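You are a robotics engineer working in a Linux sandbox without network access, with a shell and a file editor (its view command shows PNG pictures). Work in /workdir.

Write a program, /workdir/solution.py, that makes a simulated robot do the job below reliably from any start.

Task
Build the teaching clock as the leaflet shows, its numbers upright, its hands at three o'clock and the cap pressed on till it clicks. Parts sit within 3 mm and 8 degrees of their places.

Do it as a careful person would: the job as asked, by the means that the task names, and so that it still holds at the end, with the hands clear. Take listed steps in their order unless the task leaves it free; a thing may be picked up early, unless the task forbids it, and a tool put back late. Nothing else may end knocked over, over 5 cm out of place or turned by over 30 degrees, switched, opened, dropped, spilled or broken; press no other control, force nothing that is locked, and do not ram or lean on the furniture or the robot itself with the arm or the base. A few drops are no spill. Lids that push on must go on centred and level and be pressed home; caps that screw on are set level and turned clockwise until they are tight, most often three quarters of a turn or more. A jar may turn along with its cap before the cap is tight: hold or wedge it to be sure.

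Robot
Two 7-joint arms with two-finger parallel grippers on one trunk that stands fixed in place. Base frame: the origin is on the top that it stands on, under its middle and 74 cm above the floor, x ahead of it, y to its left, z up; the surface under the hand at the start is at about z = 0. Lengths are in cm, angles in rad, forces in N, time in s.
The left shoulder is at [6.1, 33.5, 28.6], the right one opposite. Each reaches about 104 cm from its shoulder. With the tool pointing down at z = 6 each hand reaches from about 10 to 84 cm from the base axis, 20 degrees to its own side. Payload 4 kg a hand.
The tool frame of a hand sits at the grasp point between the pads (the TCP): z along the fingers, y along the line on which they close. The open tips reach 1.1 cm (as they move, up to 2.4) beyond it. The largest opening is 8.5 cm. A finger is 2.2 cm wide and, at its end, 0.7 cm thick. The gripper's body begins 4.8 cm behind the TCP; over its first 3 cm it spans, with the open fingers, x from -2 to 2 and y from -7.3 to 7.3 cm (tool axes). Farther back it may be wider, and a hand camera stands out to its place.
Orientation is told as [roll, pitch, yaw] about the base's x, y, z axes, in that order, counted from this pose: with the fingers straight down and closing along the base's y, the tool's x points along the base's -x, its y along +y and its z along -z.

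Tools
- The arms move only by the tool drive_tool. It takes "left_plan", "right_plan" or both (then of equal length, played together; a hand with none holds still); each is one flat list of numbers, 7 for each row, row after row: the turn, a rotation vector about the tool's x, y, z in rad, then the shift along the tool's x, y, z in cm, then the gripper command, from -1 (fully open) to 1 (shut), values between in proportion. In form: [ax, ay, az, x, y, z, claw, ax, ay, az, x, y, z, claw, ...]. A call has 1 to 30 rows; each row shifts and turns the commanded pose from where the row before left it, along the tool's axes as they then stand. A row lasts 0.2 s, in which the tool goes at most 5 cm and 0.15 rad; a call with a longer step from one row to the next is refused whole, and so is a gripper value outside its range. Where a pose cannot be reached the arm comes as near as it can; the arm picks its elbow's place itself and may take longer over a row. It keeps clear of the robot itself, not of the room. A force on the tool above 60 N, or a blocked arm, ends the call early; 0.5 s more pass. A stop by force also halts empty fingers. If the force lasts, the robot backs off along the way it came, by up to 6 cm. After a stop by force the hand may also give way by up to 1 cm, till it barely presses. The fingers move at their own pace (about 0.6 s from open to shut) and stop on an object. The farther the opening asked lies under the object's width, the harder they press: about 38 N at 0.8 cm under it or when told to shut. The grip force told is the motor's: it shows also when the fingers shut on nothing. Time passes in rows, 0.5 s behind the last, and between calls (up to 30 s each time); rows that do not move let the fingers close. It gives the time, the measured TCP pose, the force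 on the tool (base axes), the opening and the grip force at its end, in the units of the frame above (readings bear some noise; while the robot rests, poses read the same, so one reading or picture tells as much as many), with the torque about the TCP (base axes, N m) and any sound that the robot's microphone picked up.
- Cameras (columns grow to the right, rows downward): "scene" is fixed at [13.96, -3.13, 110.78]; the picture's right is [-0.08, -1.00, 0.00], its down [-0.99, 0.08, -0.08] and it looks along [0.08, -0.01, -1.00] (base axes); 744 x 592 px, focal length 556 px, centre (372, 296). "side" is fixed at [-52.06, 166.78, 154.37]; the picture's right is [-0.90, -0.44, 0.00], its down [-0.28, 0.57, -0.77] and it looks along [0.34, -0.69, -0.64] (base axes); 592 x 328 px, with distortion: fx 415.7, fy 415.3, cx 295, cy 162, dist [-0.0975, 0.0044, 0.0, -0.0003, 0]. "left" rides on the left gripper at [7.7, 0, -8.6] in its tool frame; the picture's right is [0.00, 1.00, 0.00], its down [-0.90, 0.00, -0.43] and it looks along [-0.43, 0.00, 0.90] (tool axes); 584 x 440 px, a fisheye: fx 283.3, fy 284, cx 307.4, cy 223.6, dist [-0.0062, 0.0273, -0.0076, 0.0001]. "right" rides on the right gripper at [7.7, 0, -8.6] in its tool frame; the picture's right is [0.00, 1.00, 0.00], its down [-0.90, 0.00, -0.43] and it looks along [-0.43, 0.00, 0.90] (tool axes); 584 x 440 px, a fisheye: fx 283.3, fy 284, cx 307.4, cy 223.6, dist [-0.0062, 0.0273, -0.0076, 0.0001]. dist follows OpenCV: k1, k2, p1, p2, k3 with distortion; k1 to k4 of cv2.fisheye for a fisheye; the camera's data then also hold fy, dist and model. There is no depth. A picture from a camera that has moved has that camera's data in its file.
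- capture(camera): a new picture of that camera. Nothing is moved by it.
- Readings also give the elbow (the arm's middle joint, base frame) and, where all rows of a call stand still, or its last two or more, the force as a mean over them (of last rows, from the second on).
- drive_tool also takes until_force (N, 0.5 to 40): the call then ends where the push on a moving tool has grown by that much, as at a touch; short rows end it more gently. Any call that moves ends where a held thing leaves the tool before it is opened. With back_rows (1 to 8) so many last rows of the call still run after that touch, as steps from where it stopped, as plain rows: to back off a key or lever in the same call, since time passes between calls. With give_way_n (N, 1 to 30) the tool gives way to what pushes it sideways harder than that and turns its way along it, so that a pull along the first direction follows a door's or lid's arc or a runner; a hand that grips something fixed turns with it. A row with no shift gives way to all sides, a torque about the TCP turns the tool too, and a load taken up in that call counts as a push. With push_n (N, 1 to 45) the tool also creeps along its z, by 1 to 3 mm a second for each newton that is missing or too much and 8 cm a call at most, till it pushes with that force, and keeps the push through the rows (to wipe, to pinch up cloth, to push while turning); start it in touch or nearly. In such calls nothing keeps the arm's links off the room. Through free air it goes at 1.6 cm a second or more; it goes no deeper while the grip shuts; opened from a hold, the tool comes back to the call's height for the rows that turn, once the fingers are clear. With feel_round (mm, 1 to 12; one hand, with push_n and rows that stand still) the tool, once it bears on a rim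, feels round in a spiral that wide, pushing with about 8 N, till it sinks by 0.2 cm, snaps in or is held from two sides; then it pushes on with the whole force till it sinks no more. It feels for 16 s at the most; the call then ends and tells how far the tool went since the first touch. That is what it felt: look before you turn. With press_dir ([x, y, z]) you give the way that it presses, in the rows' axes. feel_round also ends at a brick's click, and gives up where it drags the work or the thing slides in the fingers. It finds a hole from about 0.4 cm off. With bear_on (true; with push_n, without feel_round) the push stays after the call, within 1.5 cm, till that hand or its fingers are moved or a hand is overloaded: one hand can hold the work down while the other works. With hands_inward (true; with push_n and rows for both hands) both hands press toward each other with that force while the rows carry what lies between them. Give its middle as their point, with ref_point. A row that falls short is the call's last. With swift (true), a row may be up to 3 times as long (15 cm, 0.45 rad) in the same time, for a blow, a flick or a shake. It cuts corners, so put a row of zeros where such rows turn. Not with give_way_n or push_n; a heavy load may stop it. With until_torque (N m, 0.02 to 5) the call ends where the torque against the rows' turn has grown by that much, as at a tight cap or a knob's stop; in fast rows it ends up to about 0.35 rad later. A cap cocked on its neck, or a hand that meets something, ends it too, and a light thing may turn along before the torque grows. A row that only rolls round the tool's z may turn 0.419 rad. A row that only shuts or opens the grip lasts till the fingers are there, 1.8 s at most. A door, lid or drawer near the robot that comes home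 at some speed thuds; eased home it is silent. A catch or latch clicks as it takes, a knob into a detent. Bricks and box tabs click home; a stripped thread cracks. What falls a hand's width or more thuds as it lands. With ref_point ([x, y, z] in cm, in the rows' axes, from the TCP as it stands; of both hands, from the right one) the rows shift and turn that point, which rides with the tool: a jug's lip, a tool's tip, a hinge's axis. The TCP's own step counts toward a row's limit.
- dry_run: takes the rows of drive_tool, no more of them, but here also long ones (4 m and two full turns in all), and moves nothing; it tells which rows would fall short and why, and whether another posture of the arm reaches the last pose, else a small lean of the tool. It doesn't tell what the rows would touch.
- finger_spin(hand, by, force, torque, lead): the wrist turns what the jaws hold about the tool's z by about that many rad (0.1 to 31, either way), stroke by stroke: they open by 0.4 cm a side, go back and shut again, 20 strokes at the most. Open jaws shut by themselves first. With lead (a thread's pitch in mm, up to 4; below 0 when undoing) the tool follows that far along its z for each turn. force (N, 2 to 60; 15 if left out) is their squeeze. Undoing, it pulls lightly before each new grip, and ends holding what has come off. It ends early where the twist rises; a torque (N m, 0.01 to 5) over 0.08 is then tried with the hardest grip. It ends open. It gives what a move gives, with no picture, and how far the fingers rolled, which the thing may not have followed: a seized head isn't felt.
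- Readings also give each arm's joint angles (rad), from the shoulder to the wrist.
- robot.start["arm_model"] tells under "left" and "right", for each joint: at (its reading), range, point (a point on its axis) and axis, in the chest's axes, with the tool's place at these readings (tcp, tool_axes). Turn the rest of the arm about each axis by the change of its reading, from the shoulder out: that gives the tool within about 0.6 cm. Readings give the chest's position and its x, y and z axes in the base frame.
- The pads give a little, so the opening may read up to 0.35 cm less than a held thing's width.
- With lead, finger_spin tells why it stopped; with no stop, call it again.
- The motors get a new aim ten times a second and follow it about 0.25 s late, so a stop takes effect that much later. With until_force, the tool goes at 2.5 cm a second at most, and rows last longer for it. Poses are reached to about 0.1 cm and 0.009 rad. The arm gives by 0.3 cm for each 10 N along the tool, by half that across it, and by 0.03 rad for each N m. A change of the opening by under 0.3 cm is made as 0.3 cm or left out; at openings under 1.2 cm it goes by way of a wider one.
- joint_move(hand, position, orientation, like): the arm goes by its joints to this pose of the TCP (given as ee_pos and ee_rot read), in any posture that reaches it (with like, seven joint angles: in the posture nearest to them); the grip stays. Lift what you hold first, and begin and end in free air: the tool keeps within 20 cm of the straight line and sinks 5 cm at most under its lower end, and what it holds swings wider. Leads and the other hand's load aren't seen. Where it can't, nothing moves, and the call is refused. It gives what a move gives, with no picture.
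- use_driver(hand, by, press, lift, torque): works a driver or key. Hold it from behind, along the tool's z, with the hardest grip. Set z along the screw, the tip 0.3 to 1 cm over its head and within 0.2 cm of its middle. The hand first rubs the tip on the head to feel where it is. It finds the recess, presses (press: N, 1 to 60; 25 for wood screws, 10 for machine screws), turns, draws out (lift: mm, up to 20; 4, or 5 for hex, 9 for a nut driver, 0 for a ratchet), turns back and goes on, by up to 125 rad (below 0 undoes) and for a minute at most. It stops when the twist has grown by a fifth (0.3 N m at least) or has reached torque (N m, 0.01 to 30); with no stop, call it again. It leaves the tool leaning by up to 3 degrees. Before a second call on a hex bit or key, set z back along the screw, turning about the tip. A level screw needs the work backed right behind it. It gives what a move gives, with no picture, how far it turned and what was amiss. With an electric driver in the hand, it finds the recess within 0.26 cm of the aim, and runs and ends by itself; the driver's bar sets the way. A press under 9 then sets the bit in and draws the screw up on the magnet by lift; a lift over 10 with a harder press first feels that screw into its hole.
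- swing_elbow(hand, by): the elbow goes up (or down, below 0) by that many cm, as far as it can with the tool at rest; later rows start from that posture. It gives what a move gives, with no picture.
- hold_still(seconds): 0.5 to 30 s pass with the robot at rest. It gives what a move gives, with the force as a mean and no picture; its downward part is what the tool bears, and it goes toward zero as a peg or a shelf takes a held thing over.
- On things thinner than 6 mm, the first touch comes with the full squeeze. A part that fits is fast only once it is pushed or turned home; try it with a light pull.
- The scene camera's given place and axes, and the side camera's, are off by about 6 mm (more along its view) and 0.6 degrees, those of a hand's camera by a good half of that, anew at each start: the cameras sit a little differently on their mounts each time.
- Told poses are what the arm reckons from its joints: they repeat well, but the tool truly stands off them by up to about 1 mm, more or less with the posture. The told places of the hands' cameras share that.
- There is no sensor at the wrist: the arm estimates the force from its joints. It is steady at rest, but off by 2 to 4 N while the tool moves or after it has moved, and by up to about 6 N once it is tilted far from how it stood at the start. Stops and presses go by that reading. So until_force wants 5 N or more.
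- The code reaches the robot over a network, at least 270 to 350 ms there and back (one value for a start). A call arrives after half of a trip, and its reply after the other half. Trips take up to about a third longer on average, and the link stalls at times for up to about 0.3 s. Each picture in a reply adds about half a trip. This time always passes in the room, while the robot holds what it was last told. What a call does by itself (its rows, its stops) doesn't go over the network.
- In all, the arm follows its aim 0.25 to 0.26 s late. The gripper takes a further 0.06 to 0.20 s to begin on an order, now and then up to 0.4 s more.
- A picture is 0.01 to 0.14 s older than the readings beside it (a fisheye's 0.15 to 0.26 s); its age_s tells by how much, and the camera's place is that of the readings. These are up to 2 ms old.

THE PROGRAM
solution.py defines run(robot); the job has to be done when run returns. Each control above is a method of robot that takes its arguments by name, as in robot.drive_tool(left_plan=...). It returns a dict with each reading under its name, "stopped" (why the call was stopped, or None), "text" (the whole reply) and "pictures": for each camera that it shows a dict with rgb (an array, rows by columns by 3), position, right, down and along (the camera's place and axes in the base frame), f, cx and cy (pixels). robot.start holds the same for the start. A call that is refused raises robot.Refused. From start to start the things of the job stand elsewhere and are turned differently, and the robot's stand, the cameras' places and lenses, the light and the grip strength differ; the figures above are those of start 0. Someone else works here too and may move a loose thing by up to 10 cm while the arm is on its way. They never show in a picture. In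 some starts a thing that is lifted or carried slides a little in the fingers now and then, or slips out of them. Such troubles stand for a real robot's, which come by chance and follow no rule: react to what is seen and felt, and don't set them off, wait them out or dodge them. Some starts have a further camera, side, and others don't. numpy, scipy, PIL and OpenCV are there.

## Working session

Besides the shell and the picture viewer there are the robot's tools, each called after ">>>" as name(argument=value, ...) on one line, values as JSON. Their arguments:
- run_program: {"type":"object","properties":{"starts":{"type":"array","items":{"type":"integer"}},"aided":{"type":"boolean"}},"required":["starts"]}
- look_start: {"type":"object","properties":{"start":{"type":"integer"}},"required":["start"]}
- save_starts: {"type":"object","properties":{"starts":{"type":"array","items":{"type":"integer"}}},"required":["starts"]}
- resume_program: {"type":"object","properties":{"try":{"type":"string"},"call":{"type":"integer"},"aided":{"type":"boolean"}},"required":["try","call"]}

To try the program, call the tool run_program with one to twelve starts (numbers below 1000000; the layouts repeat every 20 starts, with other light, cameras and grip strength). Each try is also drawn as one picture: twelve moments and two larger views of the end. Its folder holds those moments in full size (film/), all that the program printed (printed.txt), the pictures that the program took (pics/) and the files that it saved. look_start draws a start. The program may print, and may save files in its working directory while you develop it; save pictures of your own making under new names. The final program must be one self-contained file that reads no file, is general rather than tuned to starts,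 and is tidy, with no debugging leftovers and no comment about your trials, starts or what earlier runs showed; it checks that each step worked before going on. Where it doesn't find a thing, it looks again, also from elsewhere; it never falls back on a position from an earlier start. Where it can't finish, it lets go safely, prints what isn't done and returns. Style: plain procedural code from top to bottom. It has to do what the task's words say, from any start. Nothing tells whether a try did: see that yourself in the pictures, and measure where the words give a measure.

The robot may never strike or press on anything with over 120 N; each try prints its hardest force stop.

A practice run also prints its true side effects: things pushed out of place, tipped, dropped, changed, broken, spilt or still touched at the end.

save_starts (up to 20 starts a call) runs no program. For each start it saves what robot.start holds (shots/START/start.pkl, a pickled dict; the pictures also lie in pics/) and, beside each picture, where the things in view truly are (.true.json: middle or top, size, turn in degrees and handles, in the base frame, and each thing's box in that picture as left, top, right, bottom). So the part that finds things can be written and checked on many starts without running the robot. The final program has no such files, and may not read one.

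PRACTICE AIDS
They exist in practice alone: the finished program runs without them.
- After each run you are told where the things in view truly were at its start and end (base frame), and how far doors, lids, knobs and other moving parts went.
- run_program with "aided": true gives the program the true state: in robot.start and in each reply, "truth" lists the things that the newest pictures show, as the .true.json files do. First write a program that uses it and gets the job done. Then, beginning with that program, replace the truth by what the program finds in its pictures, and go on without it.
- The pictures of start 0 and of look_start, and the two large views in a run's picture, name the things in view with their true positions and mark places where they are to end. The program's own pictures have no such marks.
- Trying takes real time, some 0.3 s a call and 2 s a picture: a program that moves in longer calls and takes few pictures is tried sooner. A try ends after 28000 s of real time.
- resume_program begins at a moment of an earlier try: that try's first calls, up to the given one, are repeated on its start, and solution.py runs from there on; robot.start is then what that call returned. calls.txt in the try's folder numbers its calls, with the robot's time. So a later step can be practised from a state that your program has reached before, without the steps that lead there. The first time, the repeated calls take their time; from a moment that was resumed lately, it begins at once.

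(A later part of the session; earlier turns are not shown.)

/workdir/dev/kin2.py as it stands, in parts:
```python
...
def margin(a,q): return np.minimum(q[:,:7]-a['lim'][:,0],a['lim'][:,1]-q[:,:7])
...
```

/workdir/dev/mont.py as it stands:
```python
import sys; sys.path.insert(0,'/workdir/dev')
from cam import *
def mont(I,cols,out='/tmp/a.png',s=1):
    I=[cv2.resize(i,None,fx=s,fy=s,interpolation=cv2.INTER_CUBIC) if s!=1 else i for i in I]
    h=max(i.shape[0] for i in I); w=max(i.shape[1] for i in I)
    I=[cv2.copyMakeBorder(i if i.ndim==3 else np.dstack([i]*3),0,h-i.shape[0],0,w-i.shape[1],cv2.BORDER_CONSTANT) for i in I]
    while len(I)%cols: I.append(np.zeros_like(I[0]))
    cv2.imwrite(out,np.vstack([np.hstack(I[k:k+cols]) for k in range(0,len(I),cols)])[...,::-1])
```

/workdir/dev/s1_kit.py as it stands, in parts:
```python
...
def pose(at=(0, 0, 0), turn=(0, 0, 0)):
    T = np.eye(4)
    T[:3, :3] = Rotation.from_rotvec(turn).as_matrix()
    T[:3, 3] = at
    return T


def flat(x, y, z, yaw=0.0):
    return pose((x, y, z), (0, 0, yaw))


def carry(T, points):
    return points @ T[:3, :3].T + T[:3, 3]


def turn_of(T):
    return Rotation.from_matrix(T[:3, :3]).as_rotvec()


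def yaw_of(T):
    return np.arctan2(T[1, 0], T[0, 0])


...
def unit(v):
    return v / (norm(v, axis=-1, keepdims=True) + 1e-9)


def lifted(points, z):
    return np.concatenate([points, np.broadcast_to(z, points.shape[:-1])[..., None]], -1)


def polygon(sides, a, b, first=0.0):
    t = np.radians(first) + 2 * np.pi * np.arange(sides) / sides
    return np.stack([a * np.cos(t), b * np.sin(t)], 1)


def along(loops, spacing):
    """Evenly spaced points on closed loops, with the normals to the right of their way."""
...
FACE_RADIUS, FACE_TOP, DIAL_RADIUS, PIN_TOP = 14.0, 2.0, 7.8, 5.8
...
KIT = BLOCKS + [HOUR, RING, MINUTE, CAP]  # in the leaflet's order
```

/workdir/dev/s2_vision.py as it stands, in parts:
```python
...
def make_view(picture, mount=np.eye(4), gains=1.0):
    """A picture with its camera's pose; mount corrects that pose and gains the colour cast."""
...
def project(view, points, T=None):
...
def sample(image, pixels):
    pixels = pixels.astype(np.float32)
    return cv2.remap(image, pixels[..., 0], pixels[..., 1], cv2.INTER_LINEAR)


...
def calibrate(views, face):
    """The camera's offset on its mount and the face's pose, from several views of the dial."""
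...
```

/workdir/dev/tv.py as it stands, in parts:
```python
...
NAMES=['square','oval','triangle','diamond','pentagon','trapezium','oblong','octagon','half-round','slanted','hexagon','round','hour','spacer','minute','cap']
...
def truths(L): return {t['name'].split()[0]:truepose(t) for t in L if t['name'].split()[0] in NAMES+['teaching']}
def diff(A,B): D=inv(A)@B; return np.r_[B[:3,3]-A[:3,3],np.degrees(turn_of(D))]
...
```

View /tmp/a.png

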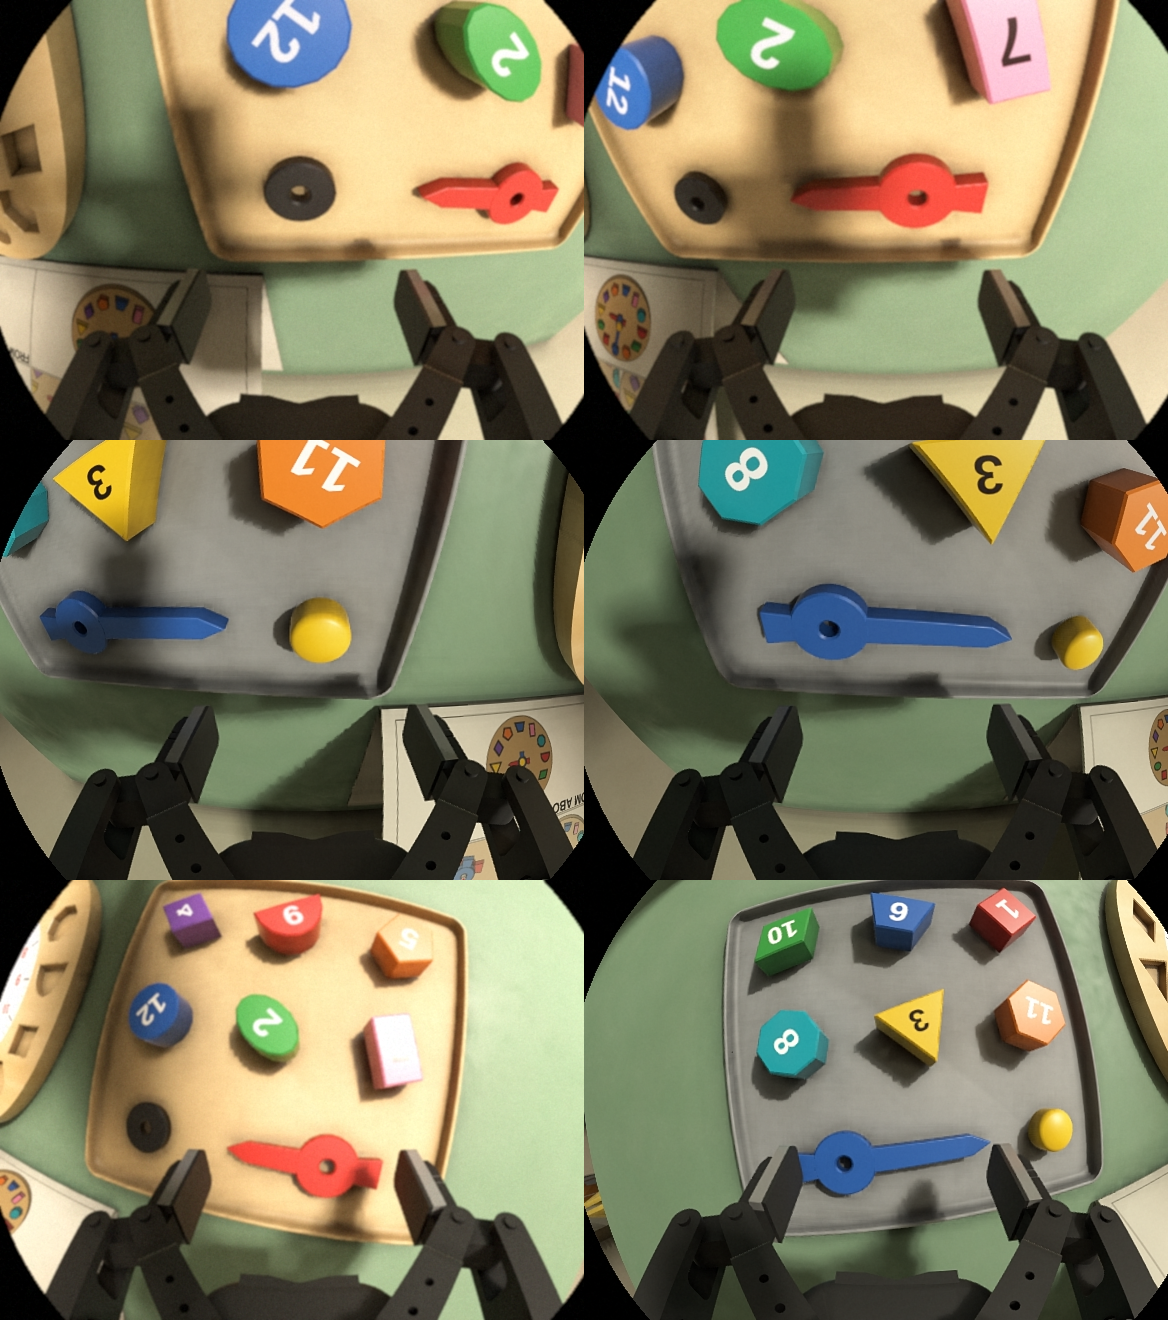

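```bash
cd /workdir; cat > /tmp/t2.py <<'E'
exec(open('/workdir/dev/tv.py').read())
load=lambda f: pickle.load(open(f,'rb'))
d='/workdir/runs/005_start17/'
I=[]
for h,names,key in (('left',['side_hour','obl_hour','top_hour','obl_round','obl_half-round','top_oval'],'hour'),('right',['side_minute','obl_minute','top_minute','obl_triangle','obl_trapezium','top_triangle'],'minute')):
    P=[load(d+f'face_{h}{k}.pkl') for k in (0,2,3,4)]
    face=truths(P[0]['truth'])['teaching']
    m,f=calibrate([make_view(p['pictures'][h]) for p in P],face)
    H=truths(load(d+names[0]+'.pkl')['truth'])[key]
    V=[make_view(load(d+n+'.pkl')['pictures'][h],m) for n in names]
    # draw rays in the x-z plane of strong edges
    s=100; im=np.zeros((300,600,3),np.float32)
    X,Z=np.meshgrid(H[0,3]+np.arange(600)/s+0.5,2.6-np.arange(300)/s)
    acc=[]
    for v in V:
        c=np.mean([sample(v['image'],project(v,np.stack([X,np.full_like(X,H[1,3]+dy+(-3 if h=='left' else 3)),Z],-1))) for dy in np.linspace(-.3,.3,7)],0)
        c=(c.clip(0,1)*255).astype(np.uint8).copy()
        for z in (0,.4,1,1.5,2): cv2.line(c,(0,int((2.6-z)*s)),(600,int((2.6-z)*s)),(255,0,255),1)
        for x in range(1,7): cv2.line(c,(int((x-.5)*s),0),(int((x-.5)*s),300),(0,255,255),1)
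        acc.append(c)
    I.append(acc)
mont([x for pair in zip(*I) for x in pair],2,s=.8)
E
python3 /tmp/t2.py
```

```text
(no output)
```

View /tmp/a.png

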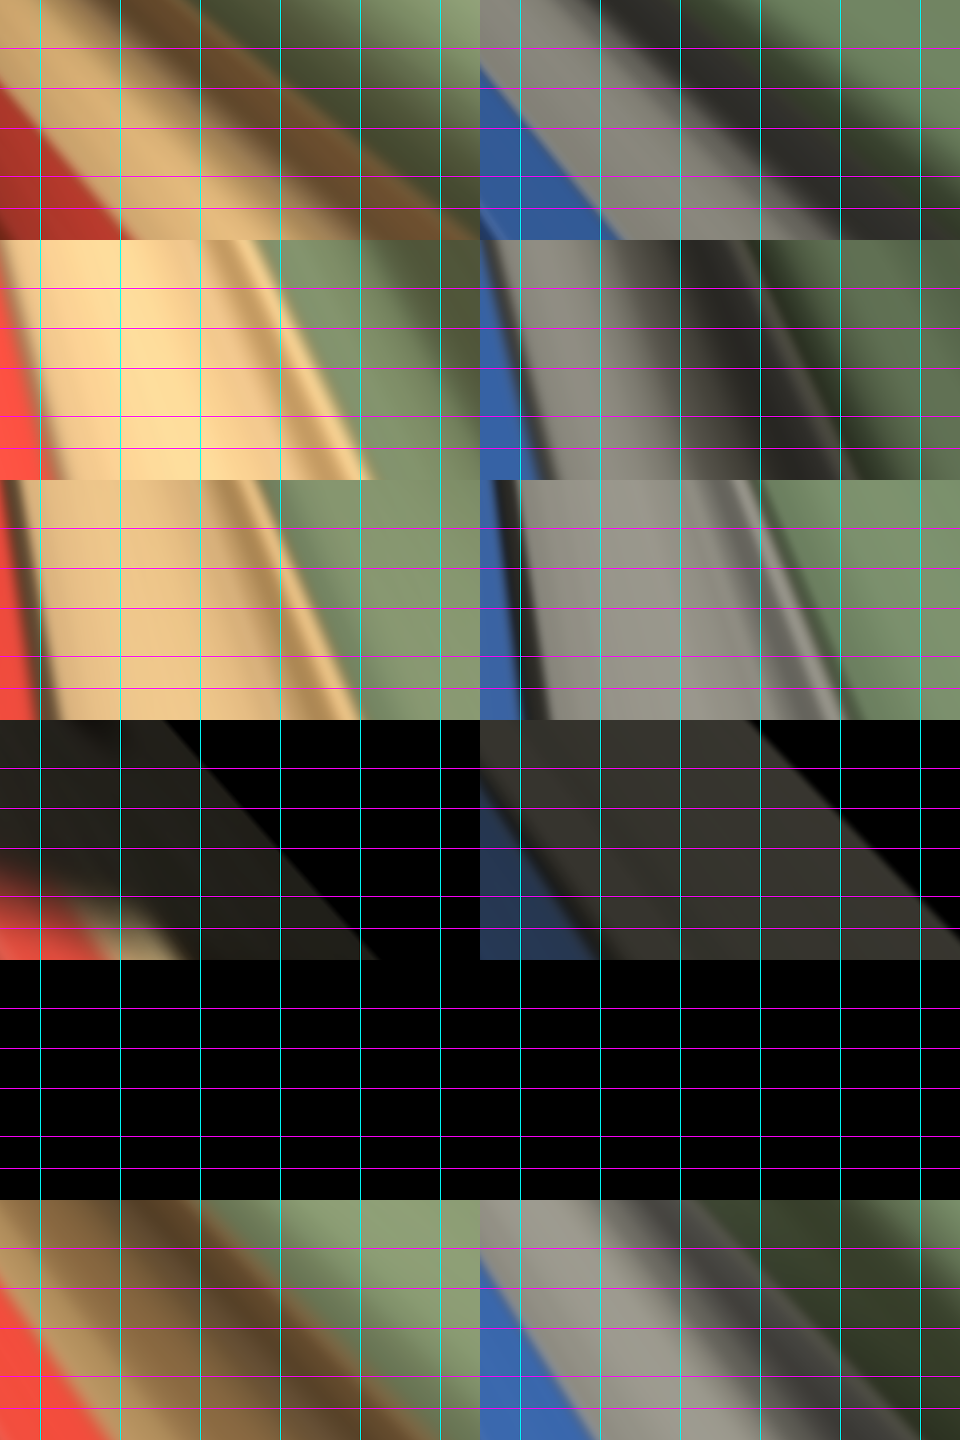

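```bash
cd /workdir
cat > dev/s3_arm.py <<'E'


# ---------------------------------------------------------------- the arms

FULL_GAP, PAD_HALF_WIDTH, TRAVEL_HEIGHT = 8.5, 1.1, 14.0
CAMERA = np.array([7.7, 0.0, -8.6])
DOWN = pose(turn=(0, np.pi, 0))
SWIVELS = np.radians([40, 30, 50, 20, 60, 10])


def tool_pose(at, yaw, pitch):
    """Fingers down, then leaning by pitch about their closing line, the wrist away from the camera."""
    return flat(*at, yaw) @ pose(turn=(0, pitch, 0)) @ DOWN


def raised(T, by):
    return flat(0, 0, by) @ T


def between(start, goal, share):
    T = start @ pose(turn=turn_of(inv(start) @ goal) * share)
    T[:3, 3] += (goal[:3, 3] - start[:3, 3]) * share
    return T


def tip_reach(gap):
    """How far the finger tips stand beyond the TCP; they swing on an arc."""
    return np.sqrt(5.715 ** 2 - (gap / 2 - 0.49) ** 2) - 3.2


def gripper_boxes(gap):
    """Low and high corners of boxes around pads, linkage, body and camera, in the tool frame."""
    half, tip = gap / 2, tip_reach(gap)
    finger = np.array([[(-1.1, half, tip - 1.9), (1.1, half + 0.8, tip)],
                       [(-1.1, half, tip - 3.9), (1.1, half + 1.2, tip - 1.9)],
                       [(-2.0, min(half, 1.2), -7.8), (2.0, half + 3.1, tip - 3.9)]])
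    rest = [[(-3.2, -4.3, -9), (3.2, 4.3, -5.5)], [(-4.6, -4.6, -32), (4.6, 4.6, -9)], [(4, -2.5, -12), (10, 2.5, -7)]]
    return np.vstack([finger, np.sort(finger * [1, -1, 1], 1), rest])


def clearance(T, gap, spheres):
    """The least distance from the gripper at pose T to spheres (x, y, z, radius)."""
    boxes = gripper_boxes(gap)
    local = carry(inv(T), spheres[:, :3])[:, None]
    outside = np.maximum(np.maximum(boxes[:, 0] - local, local - boxes[:, 1]), 0)
    return (norm(outside, axis=2).min(1) - spheres[:, 3]).min()


def make_arm(start, name):
    """Reads an arm's build from its model by turning every joint back to zero."""
    told, chest = start["arm_model"][name], np.array(start["chest axes"]).T
    points = np.array(told["point"] + [told["tcp"]]) @ chest.T + start["chest position"]
    axes, tool = np.array(told["axis"]) @ chest.T, chest @ np.array(told["tool_axes"]).T
    for j, angle in enumerate(told["at"]):
        back = Rotation.from_rotvec(-angle * unit(axes[j])).as_matrix()
        points[j + 1:] = (points[j + 1:] - points[j]) @ back.T + points[j]
        axes[j + 1:] = axes[j + 1:] @ back.T
        tool = back @ tool
    return dict(name=name, side=np.sign(points[0, 1]), shoulder=np.r_[points[0, :2], points[1, 2]],
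                lengths=np.diff(points[[1, 3, 5, 7], 2]), tool=tool, limits=np.array(told["range"]),
                signs=np.where(abs(axes[:, 2]) > 0.5, np.sign(axes[:, 2]), 1),
                aim=None, gap=FULL_GAP, mount=np.eye(4), gains=1.0, parked=False)


def zyz_angles(R):
    return np.stack([np.arctan2(R[:, 1, 2], R[:, 0, 2]), np.arccos(np.clip(R[:, 2, 2], -1, 1)),
                     np.arctan2(R[:, 2, 1], -R[:, 2, 0])], 1)


def postures(arm, T):
    """Joint angles for a tool pose, one row for each outward swivel of the elbow."""
    upper, fore, hand = arm["lengths"]
    span = T[:3, 3] - hand * T[:3, 2] - arm["shoulder"]
    length, ahead = norm(span), unit(span)
    up = unit(np.array([0, 0, 1]) - ahead * ahead[2])
    out = np.outer(np.cos(SWIVELS), up) + np.outer(np.sin(SWIVELS), np.cross(up, ahead)) * arm["side"]
    cosine = np.clip((upper ** 2 + length ** 2 - fore ** 2) / (2 * upper * length), -0.9999, 0.9999)
    u = cosine * ahead + np.sqrt(1 - cosine ** 2) * out
    f = unit(span - upper * u)
    hinge = unit(np.cross(u, f))
    wrist = np.stack([np.cross(hinge, f), hinge, f], 1) @ T[:3, :3] @ arm["tool"].T
    return arm["signs"] * np.column_stack([zyz_angles(np.stack([np.cross(hinge, u), hinge, u], 2)),
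                                           np.arccos((u * f).sum(1)), zyz_angles(wrist)])


def best_posture(arm, path):
    """The swivel that takes the arm along these poses best, and its leeway to the joint limits."""
    joints = np.array([postures(arm, T) for T in path])
    room = np.minimum(joints - arm["limits"][:, 0], arm["limits"][:, 1] - joints) * [1, 1, 1, 4, 1, 2, 1]
    leeway = np.minimum(room.min((0, 2)), 0.35)
    leeway[abs(np.diff(joints, axis=0)).max((0, 2), initial=0) > 2.5] = -1
    swivel = np.argmax(leeway - 0.02 * np.arange(len(SWIVELS)))
    return swivel, leeway[swivel]


def reading(job, arm, key):
    return np.array(job["reply"][f"{arm['name']}_{key}"], float)


def tcp(job, arm):
    turn = Rotation.from_euler("xyz", reading(job, arm, "ee_rot")).as_rotvec()
    return pose(reading(job, arm, "ee_pos"), turn) @ DOWN


def aim_of(job, arm):
    """The commanded pose, from which the next rows count."""
    return tcp(job, arm) if arm["aim"] is None else arm["aim"]


def rows_along(start, path, gap, step):
    rows = []
    for goal in path:
        turn, shift = turn_of(inv(start) @ goal), goal[:3, 3] - start[:3, 3]
        count = int(max(norm(shift), norm(turn) * 30) / step) + 1
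        rows += [[*turn / count, *shift / count @ between(start, goal, k / count)[:3, :3], 1 - 2 * gap / FULL_GAP]
                 for k in range(count)]
        start = goal
    return np.array(rows)


def arrived(job, arm, goal):
    off = inv(goal) @ tcp(job, arm)
    good = not job["reply"]["stopped"] and norm(off[:3, 3]) < 0.5 and norm(turn_of(off)) < 0.04
    arm["aim"], arm["parked"] = goal if good else None, False
    return good


def drive(job, arm, path, step=4.0, **options):
    """Moves the tool along straight lines, step cm a row. Tells whether it got to the last pose."""
    rows = rows_along(aim_of(job, arm), path, arm["gap"], step)
    for first in range(0, len(rows), 30):
        plan = {f"{arm['name']}_plan": rows[first:first + 30].ravel().tolist()}
        job["reply"] = job["robot"].drive_tool(**plan, **options)
        if job["reply"]["stopped"]:
            break
    return arrived(job, arm, path[-1])


def in_reach(job, arm, path):
    rows = rows_along(aim_of(job, arm), path, arm["gap"], 12.0)
    return "fall short" not in job["robot"].dry_run(**{f"{arm['name']}_plan": rows.ravel().tolist()})["text"]


def set_gap(job, arm, gap):
    """Opens or shuts the fingers and gives the opening that they come to."""
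    arm["gap"] = min(gap, FULL_GAP)
    drive(job, arm, [aim_of(job, arm)])
    return float(reading(job, arm, "finger_gap"))


def rise(job, arm, height):
    here = aim_of(job, arm)
    if here[2, 3] < height - 0.5:
        drive(job, arm, [raised(here, height - here[2, 3])])


def travel(job, arm, goal, swivel):
    """Goes up, across by the joints and down to a pose in free air. Tells whether it got there."""
    rise(job, arm, TRAVEL_HEIGHT)
    above = raised(goal, max(TRAVEL_HEIGHT - goal[2, 3], 0))
    joints = np.clip(postures(arm, above)[swivel], *arm["limits"].T)
    try:
        job["reply"] = job["robot"].joint_move(
            hand=arm["name"], position=above[:3, 3].tolist(), like=joints.tolist(),
            orientation=Rotation.from_matrix((above @ DOWN)[:3, :3]).as_euler("xyz").tolist())
    except job["robot"].Refused:
        return False
    return arrived(job, arm, above) and drive(job, arm, [goal])


def park(job, arm):
    if not arm["parked"]:
        spot = tool_pose((30, 50 * arm["side"], 20), 0.7 * arm["side"], 0.3)
        arm["parked"] = travel(job, arm, spot, 0)


def take_turn(job, arm):
    """Gets the other arm out of the way."""
    for other in job["arms"]:
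        if other is not arm:
            park(job, other)


def look(job, arm):
    """A view from a hand's camera, in which its own fingers are marked as hiding what is behind."""
    picture = job["robot"].capture(camera=arm["name"])["pictures"][arm["name"]]
    view = make_view(picture, arm["mount"], arm["gains"])
    rows, columns = np.indices(view["free"].shape)
    view["free"][np.hypot(columns - view["centre"][0], rows - view["centre"][1]) > view["focal"][0]] = 0
    edges = np.array([c for c in np.ndindex(5, 5, 5) if sum(i % 4 > 0 for i in c) < 2]) / 4
    for low, high in gripper_boxes(reading(job, arm, "finger_gap"))[:7]:
        pixels = project(view, carry(tcp(job, arm), low - 0.05 + edges * (high - low + 0.1)))
        cv2.fillConvexPoly(view["free"], cv2.convexHull(np.round(pixels).astype(np.int32)), 0.0)
    return view


# ---------------------------------------------------------------- choosing a grip

def spheres_at(points, radius):
    points = np.reshape(points, (-1, 3))
    return np.column_stack([points, np.full(len(points), radius)])


def surroundings(job, arm):
    """The robot's posts, the parked arm, the leaflet and the wall behind it, as spheres with a margin."""
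    posts = [(*other["shoulder"][:2], z) for other in job["arms"] for z in range(0, 34, 3)]
    mast = [(-2, 0, z) for z in range(0, 45, 3)]
    parked = np.linspace((30, -50 * arm["side"], 22), (37, -56 * arm["side"], 48), 6)
    leaflet = [(y, 16 + 0.566 * z, z) for y in range(-22, 23, 2) for z in range(0, 28, 2)]
    wall = [(y, 33, z) for y in range(-60, 61, 4) for z in range(0, 44, 4)]
    return np.vstack([spheres_at(posts, 7.0), spheres_at(mast, 6.0), spheres_at(parked, 11.0),
                      spheres_at(carry(job["backdrop"], np.array(leaflet + wall)), 2.0)])


def things_around(job, without):
    """Points on the face, its pin and the other parts."""
    points = [carry(job["face"], lifted(polygon(150, FACE_RADIUS, FACE_RADIUS), FACE_TOP)),
              carry(job["face"], np.array([(x, y, z) for x, y in polygon(6, 0.4, 0.4) for z in (3, 4, 5, PIN_TOP)]))]
    for part in KIT:
        T = job["poses"].get(part["name"])
        if T is not None and part is not without:
            rim = along([part["outline"], part["outline"] / 2], 0.4)[0]
            points += [carry(T, lifted(rim, part["height"]))]
    return spheres_at(np.vstack(points), 0.0)


def grip_on(part, angle, pitch):
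    """The tool's pose in the part's frame for fingers that close along angle, and the part's width there."""
    closing = np.array([np.cos(angle), np.sin(angle)])
    spread = part["outline"] @ closing
    width, offset = np.ptp(spread), 0.7 * np.sin(pitch)
    height = max(part["height"] - 1.15, 0.12) + (PAD_HALF_WIDTH - abs(offset)) * abs(np.sin(pitch))
    tips = tool_pose((*closing * (spread.max() + spread.min()) / 2, height), angle - np.pi / 2, pitch)
    return tips @ pose((offset, 0, -tip_reach(width))), width


def carry_path(part, start, goal, things):
    """The part's poses from above start to above goal, just high enough to clear the things between."""
    line = np.linspace(start[:2, 3], goal[:2, 3], 40)
    near = norm(things[:, None, :2] - line, axis=2).min(1) < norm(part["outline"], axis=1).max() + 1.5
    height = max(things[near, 2].max(initial=0), start[2, 3] + 1.5, goal[2, 3], FACE_TOP + 0.7) + 0.8
    return [between(raised(start, height - start[2, 3]), raised(goal, height - goal[2, 3]), share)
            for share in np.linspace(0, 1, 5)]


def plan_moves(job, part, start, goal):
    """The ways to take a part from start to goal in one grip, the best first."""
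    things = things_around(job, part)
    path = [start] + carry_path(part, start, goal, things) + [goal]
    liked_pitch = 0.45 if part["height"] > 1.5 else 0.15
    plans = []
    for arm in job["arms"]:
        room = surroundings(job, arm)
        for angle in np.radians(np.add.outer(part["grips"], (0, 180))).ravel():
            for pitch in np.arange(-0.3, liked_pitch + 0.5, 0.15):
                grip, width = grip_on(part, angle, pitch)
                tools = [T @ grip for T in path]
                swivel, leeway = best_posture(arm, tools)
                if leeway < 0.08:
                    continue
                free = min(clearance(T, width + 0.8, things) for T in (tools[0], tools[-1]))
                if free < 0.1 or min(clearance(T, width + 1.4, room) for T in tools) < 0:
                    continue
                twist = abs(postures(arm, tools[0])[swivel, 6] - reading(job, arm, "joint angles")[6])
                cost = (3 * abs(pitch - liked_pitch) - 3 * leeway - 2 * min(free, 0.6) + 0.05 * twist
                        + 0.03 * norm(start[:3, 3] - arm["shoulder"]) + (pitch < -0.1))
                plans.append(dict(arm=arm, grip=grip, width=width, swivel=swivel, goal=goal, cost=cost,
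                                  opening=width + np.clip(2 * clearance(tools[0], width, things) - 1, 0.8, 1.4),
                                  key=(arm["name"], round(angle, 2), round(pitch, 2))))
    return sorted(plans, key=lambda plan: plan["cost"])
E
cat > /tmp/t3.py <<'E'
exec(open('/workdir/dev/tv.py').read()); exec(open('/workdir/dev/s3_arm.py').read())
for s in range(20):
    st=pickle.load(open(f'/workdir/shots/{s}/start.pkl','rb'))
    L=json.load(open(f'/workdir/shots/{s}/pics/000_scene.true.json'))['things']
    for f in glob.glob(f'/workdir/shots/{s}/pics/*.true.json'): L=L+json.load(open(f))['things']
    tr=truths(L)
    if 'hexagon' in tr and 'square' in tr: tr['cap']=flat(*(2*tr['hexagon'][:3,3]-tr['square'][:3,3]))
    job=dict(reply=st,arms=[make_arm(st,h) for h in('left','right')],face=tr['teaching'],backdrop=tr['teaching'],poses={p['name']:tr[n] for n,p in zip(NAMES,KIT) if n in tr})
    out=[];t0=time.time()
    for n,p in zip(NAMES,KIT):
        goal=job['face']@p['seat']
        if n not in tr: out.append('?'); continue
        if p['round']: goal=goal@flat(0,0,0,yaw_of(tr[n])-yaw_of(goal))
        P=plan_moves(job,p,tr[n],goal)
        out.append('%s:%s%.2f'%(n[:3],P[0]['key'][0][0],P[0]['key'][2]) if P else n[:3].upper()+':NONE')
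        job['poses'][p['name']]=goal
    print(s,tr['teaching'][:2,3],' '.join(out),round(time.time()-t0,1))
E
python3 /tmp/t3.py
```

```text
0 [26.8  7. ] squ:r0.45 ova:l0.45 tri:r0.45 dia:l0.45 pen:l0.45 tra:r0.45 obl:l0.45 oct:r0.45 hal:l0.60 sla:r0.45 hex:r0.45 rou:l0.45 hou:l0.15 spa:l0.15 min:r0.15 cap:r0.45 4.7
1 [26.8  7. ] squ:r0.45 ova:l0.45 tri:r0.45 dia:l0.45 pen:l0.45 tra:r0.45 obl:l0.45 oct:r0.45 hal:l0.60 sla:r0.45 hex:r0.45 rou:l0.45 hou:l0.15 spa:l0.15 min:r0.15 cap:r0.45 4.8
2 [31.8 12. ] squ:r0.45 ova:l0.45 tri:r0.45 dia:l0.45 pen:l0.45 tra:r0.45 obl:l0.45 oct:r0.45 hal:l0.45 sla:r0.45 hex:r0.45 rou:l0.45 hou:l0.15 spa:l0.15 min:r0.15 cap:r0.45 4.7
3 [31.8 12. ] squ:r0.45 ova:l0.45 tri:r0.45 dia:l0.45 pen:l0.45 tra:r0.45 obl:l0.45 oct:r0.45 hal:l0.45 sla:r0.45 hex:r0.45 rou:l0.45 hou:l0.15 spa:l0.15 min:r0.15 cap:r0.45 4.8
4 [21.8 12. ] squ:r0.45 OVA:NONE tri:r0.45 dia:l0.75 pen:l0.60 tra:r0.15 obl:l0.60 oct:r0.45 hal:r0.45 sla:r0.60 hex:r0.45 rou:l0.45 hou:l-0.15 spa:l0.15 min:r0.15 cap:r0.45 4.1
5 [26.8  7. ] squ:r0.45 ova:l0.45 tri:r0.45 dia:l0.45 pen:l0.45 tra:r0.45 obl:l0.45 oct:r0.45 hal:l0.45 sla:r0.45 hex:r0.45 rou:l0.45 hou:l0.15 spa:l0.15 min:r0.15 cap:r0.45 4.8
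6 [31.8  7. ] squ:r0.45 ova:l0.45 tri:r0.45 dia:l0.45 pen:l0.45 tra:r0.45 obl:l0.45 oct:r0.45 hal:l0.45 sla:r0.45 hex:r0.45 rou:l0.45 hou:l0.15 spa:l0.15 min:r0.15 cap:r0.45 4.9
7 [26.8  7. ] squ:r0.45 ova:l0.45 tri:r0.45 dia:l0.45 pen:l0.45 tra:r0.45 obl:l0.45 oct:r0.45 hal:l0.45 sla:r0.45 hex:r0.45 rou:l0.45 hou:l0.15 spa:l0.15 min:r0.15 cap:r0.45 4.8
8 [31.8 17. ] squ:r0.45 ova:l0.45 tri:r0.45 dia:l0.45 pen:l0.45 tra:r0.45 obl:l0.45 oct:r0.45 hal:l0.45 sla:r0.45 hex:r0.45 rou:l0.45 hou:l0.15 spa:l0.15 min:r0.15 cap:r0.45 4.5
9 [21.8 12. ] squ:r0.45 OVA:NONE tri:r0.45 dia:l0.75 pen:l0.75 tra:l0.15 obl:l0.60 oct:r0.45 hal:l0.90 sla:r0.45 hex:r0.45 rou:l0.45 hou:l0.60 spa:l0.15 min:r0.15 cap:r0.45 4.1
10 [26.8 17. ] squ:r0.45 ova:l0.45 tri:r0.45 dia:l0.45 pen:l0.45 tra:r0.15 obl:l0.45 oct:r0.45 hal:l0.60 sla:r0.45 hex:r0.45 rou:l0.45 hou:l0.00 spa:l0.15 min:r0.15 cap:r0.45 4.1
11 [22.   6.8] squ:r0.45 ova:r-0.15 tri:r0.45 dia:l0.60 pen:l0.75 tra:r0.45 obl:l0.45 oct:r0.45 hal:l0.75 sla:r0.60 hex:r0.45 rou:l0.45 hou:l0.60 spa:l0.15 min:r0.15 cap:r0.45 4.3
12 [26.8  7. ] squ:r0.45 ova:l0.45 tri:r0.45 dia:l0.45 pen:l0.45 tra:r0.45 obl:l0.45 oct:r0.45 hal:l0.60 sla:r0.45 hex:r0.45 rou:l0.45 hou:l0.15 spa:l0.15 min:r0.15 cap:r0.45 4.7
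13 [26.8  7. ] squ:r0.45 ova:l0.45 tri:r0.45 dia:l0.45 pen:l0.45 tra:r0.45 obl:l0.45 oct:r0.45 hal:l0.60 sla:r0.45 hex:r0.45 rou:l0.45 hou:l0.15 spa:l0.15 min:r0.15 cap:r0.45 4.8
14 [26.9  7.3] squ:r0.45 ova:l0.45 tri:r0.45 dia:l0.45 pen:l0.45 tra:r0.45 obl:l0.45 oct:r0.45 hal:l0.60 sla:r0.45 hex:r0.45 rou:l0.45 hou:l0.15 spa:l0.15 min:r0.15 cap:r0.45 4.7
15 [31.8  2. ] squ:r0.45 ova:l0.45 tri:r0.45 dia:l0.45 pen:l0.45 tra:r0.45 obl:l0.45 oct:r0.45 hal:l0.60 sla:r0.45 hex:r0.45 rou:l0.45 hou:l0.15 spa:l0.15 min:r0.15 cap:r0.45 5.2
16 [36.8  7. ] squ:r0.45 ova:l0.45 tri:r0.45 dia:l0.45 pen:l0.45 tra:r0.45 obl:l0.45 oct:r0.45 hal:l0.45 sla:r0.45 hex:r0.45 rou:l0.45 hou:l0.15 spa:l0.15 min:r0.15 cap:r0.45 5.1
17 [31.8 12. ] squ:r0.45 ova:l0.45 tri:r0.45 dia:l0.45 pen:l0.45 tra:r0.45 obl:l0.45 oct:r0.45 hal:l0.45 sla:r0.45 hex:r0.45 rou:l0.45 hou:l0.15 spa:l0.15 min:r0.15 cap:r0.45 4.7
18 [26.8  7. ] squ:r0.45 ova:l0.45 tri:r0.45 dia:l0.45 pen:l0.45 tra:r0.45 obl:l0.45 oct:r0.45 hal:l0.45 sla:r0.45 hex:r0.45 rou:l0.45 hou:l0.15 spa:l0.15 min:r0.15 cap:r0.45 4.6
19 [26.8  7. ] squ:r0.45 ova:l0.45 tri:r0.45 dia:l0.45 pen:l0.45 tra:r0.45 obl:l0.45 oct:r0.45 hal:l0.60 sla:r0.45 hex:r0.45 rou:l0.45 hou:l0.15 spa:l0.15 min:r0.15 cap:r0.45 4.8
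```

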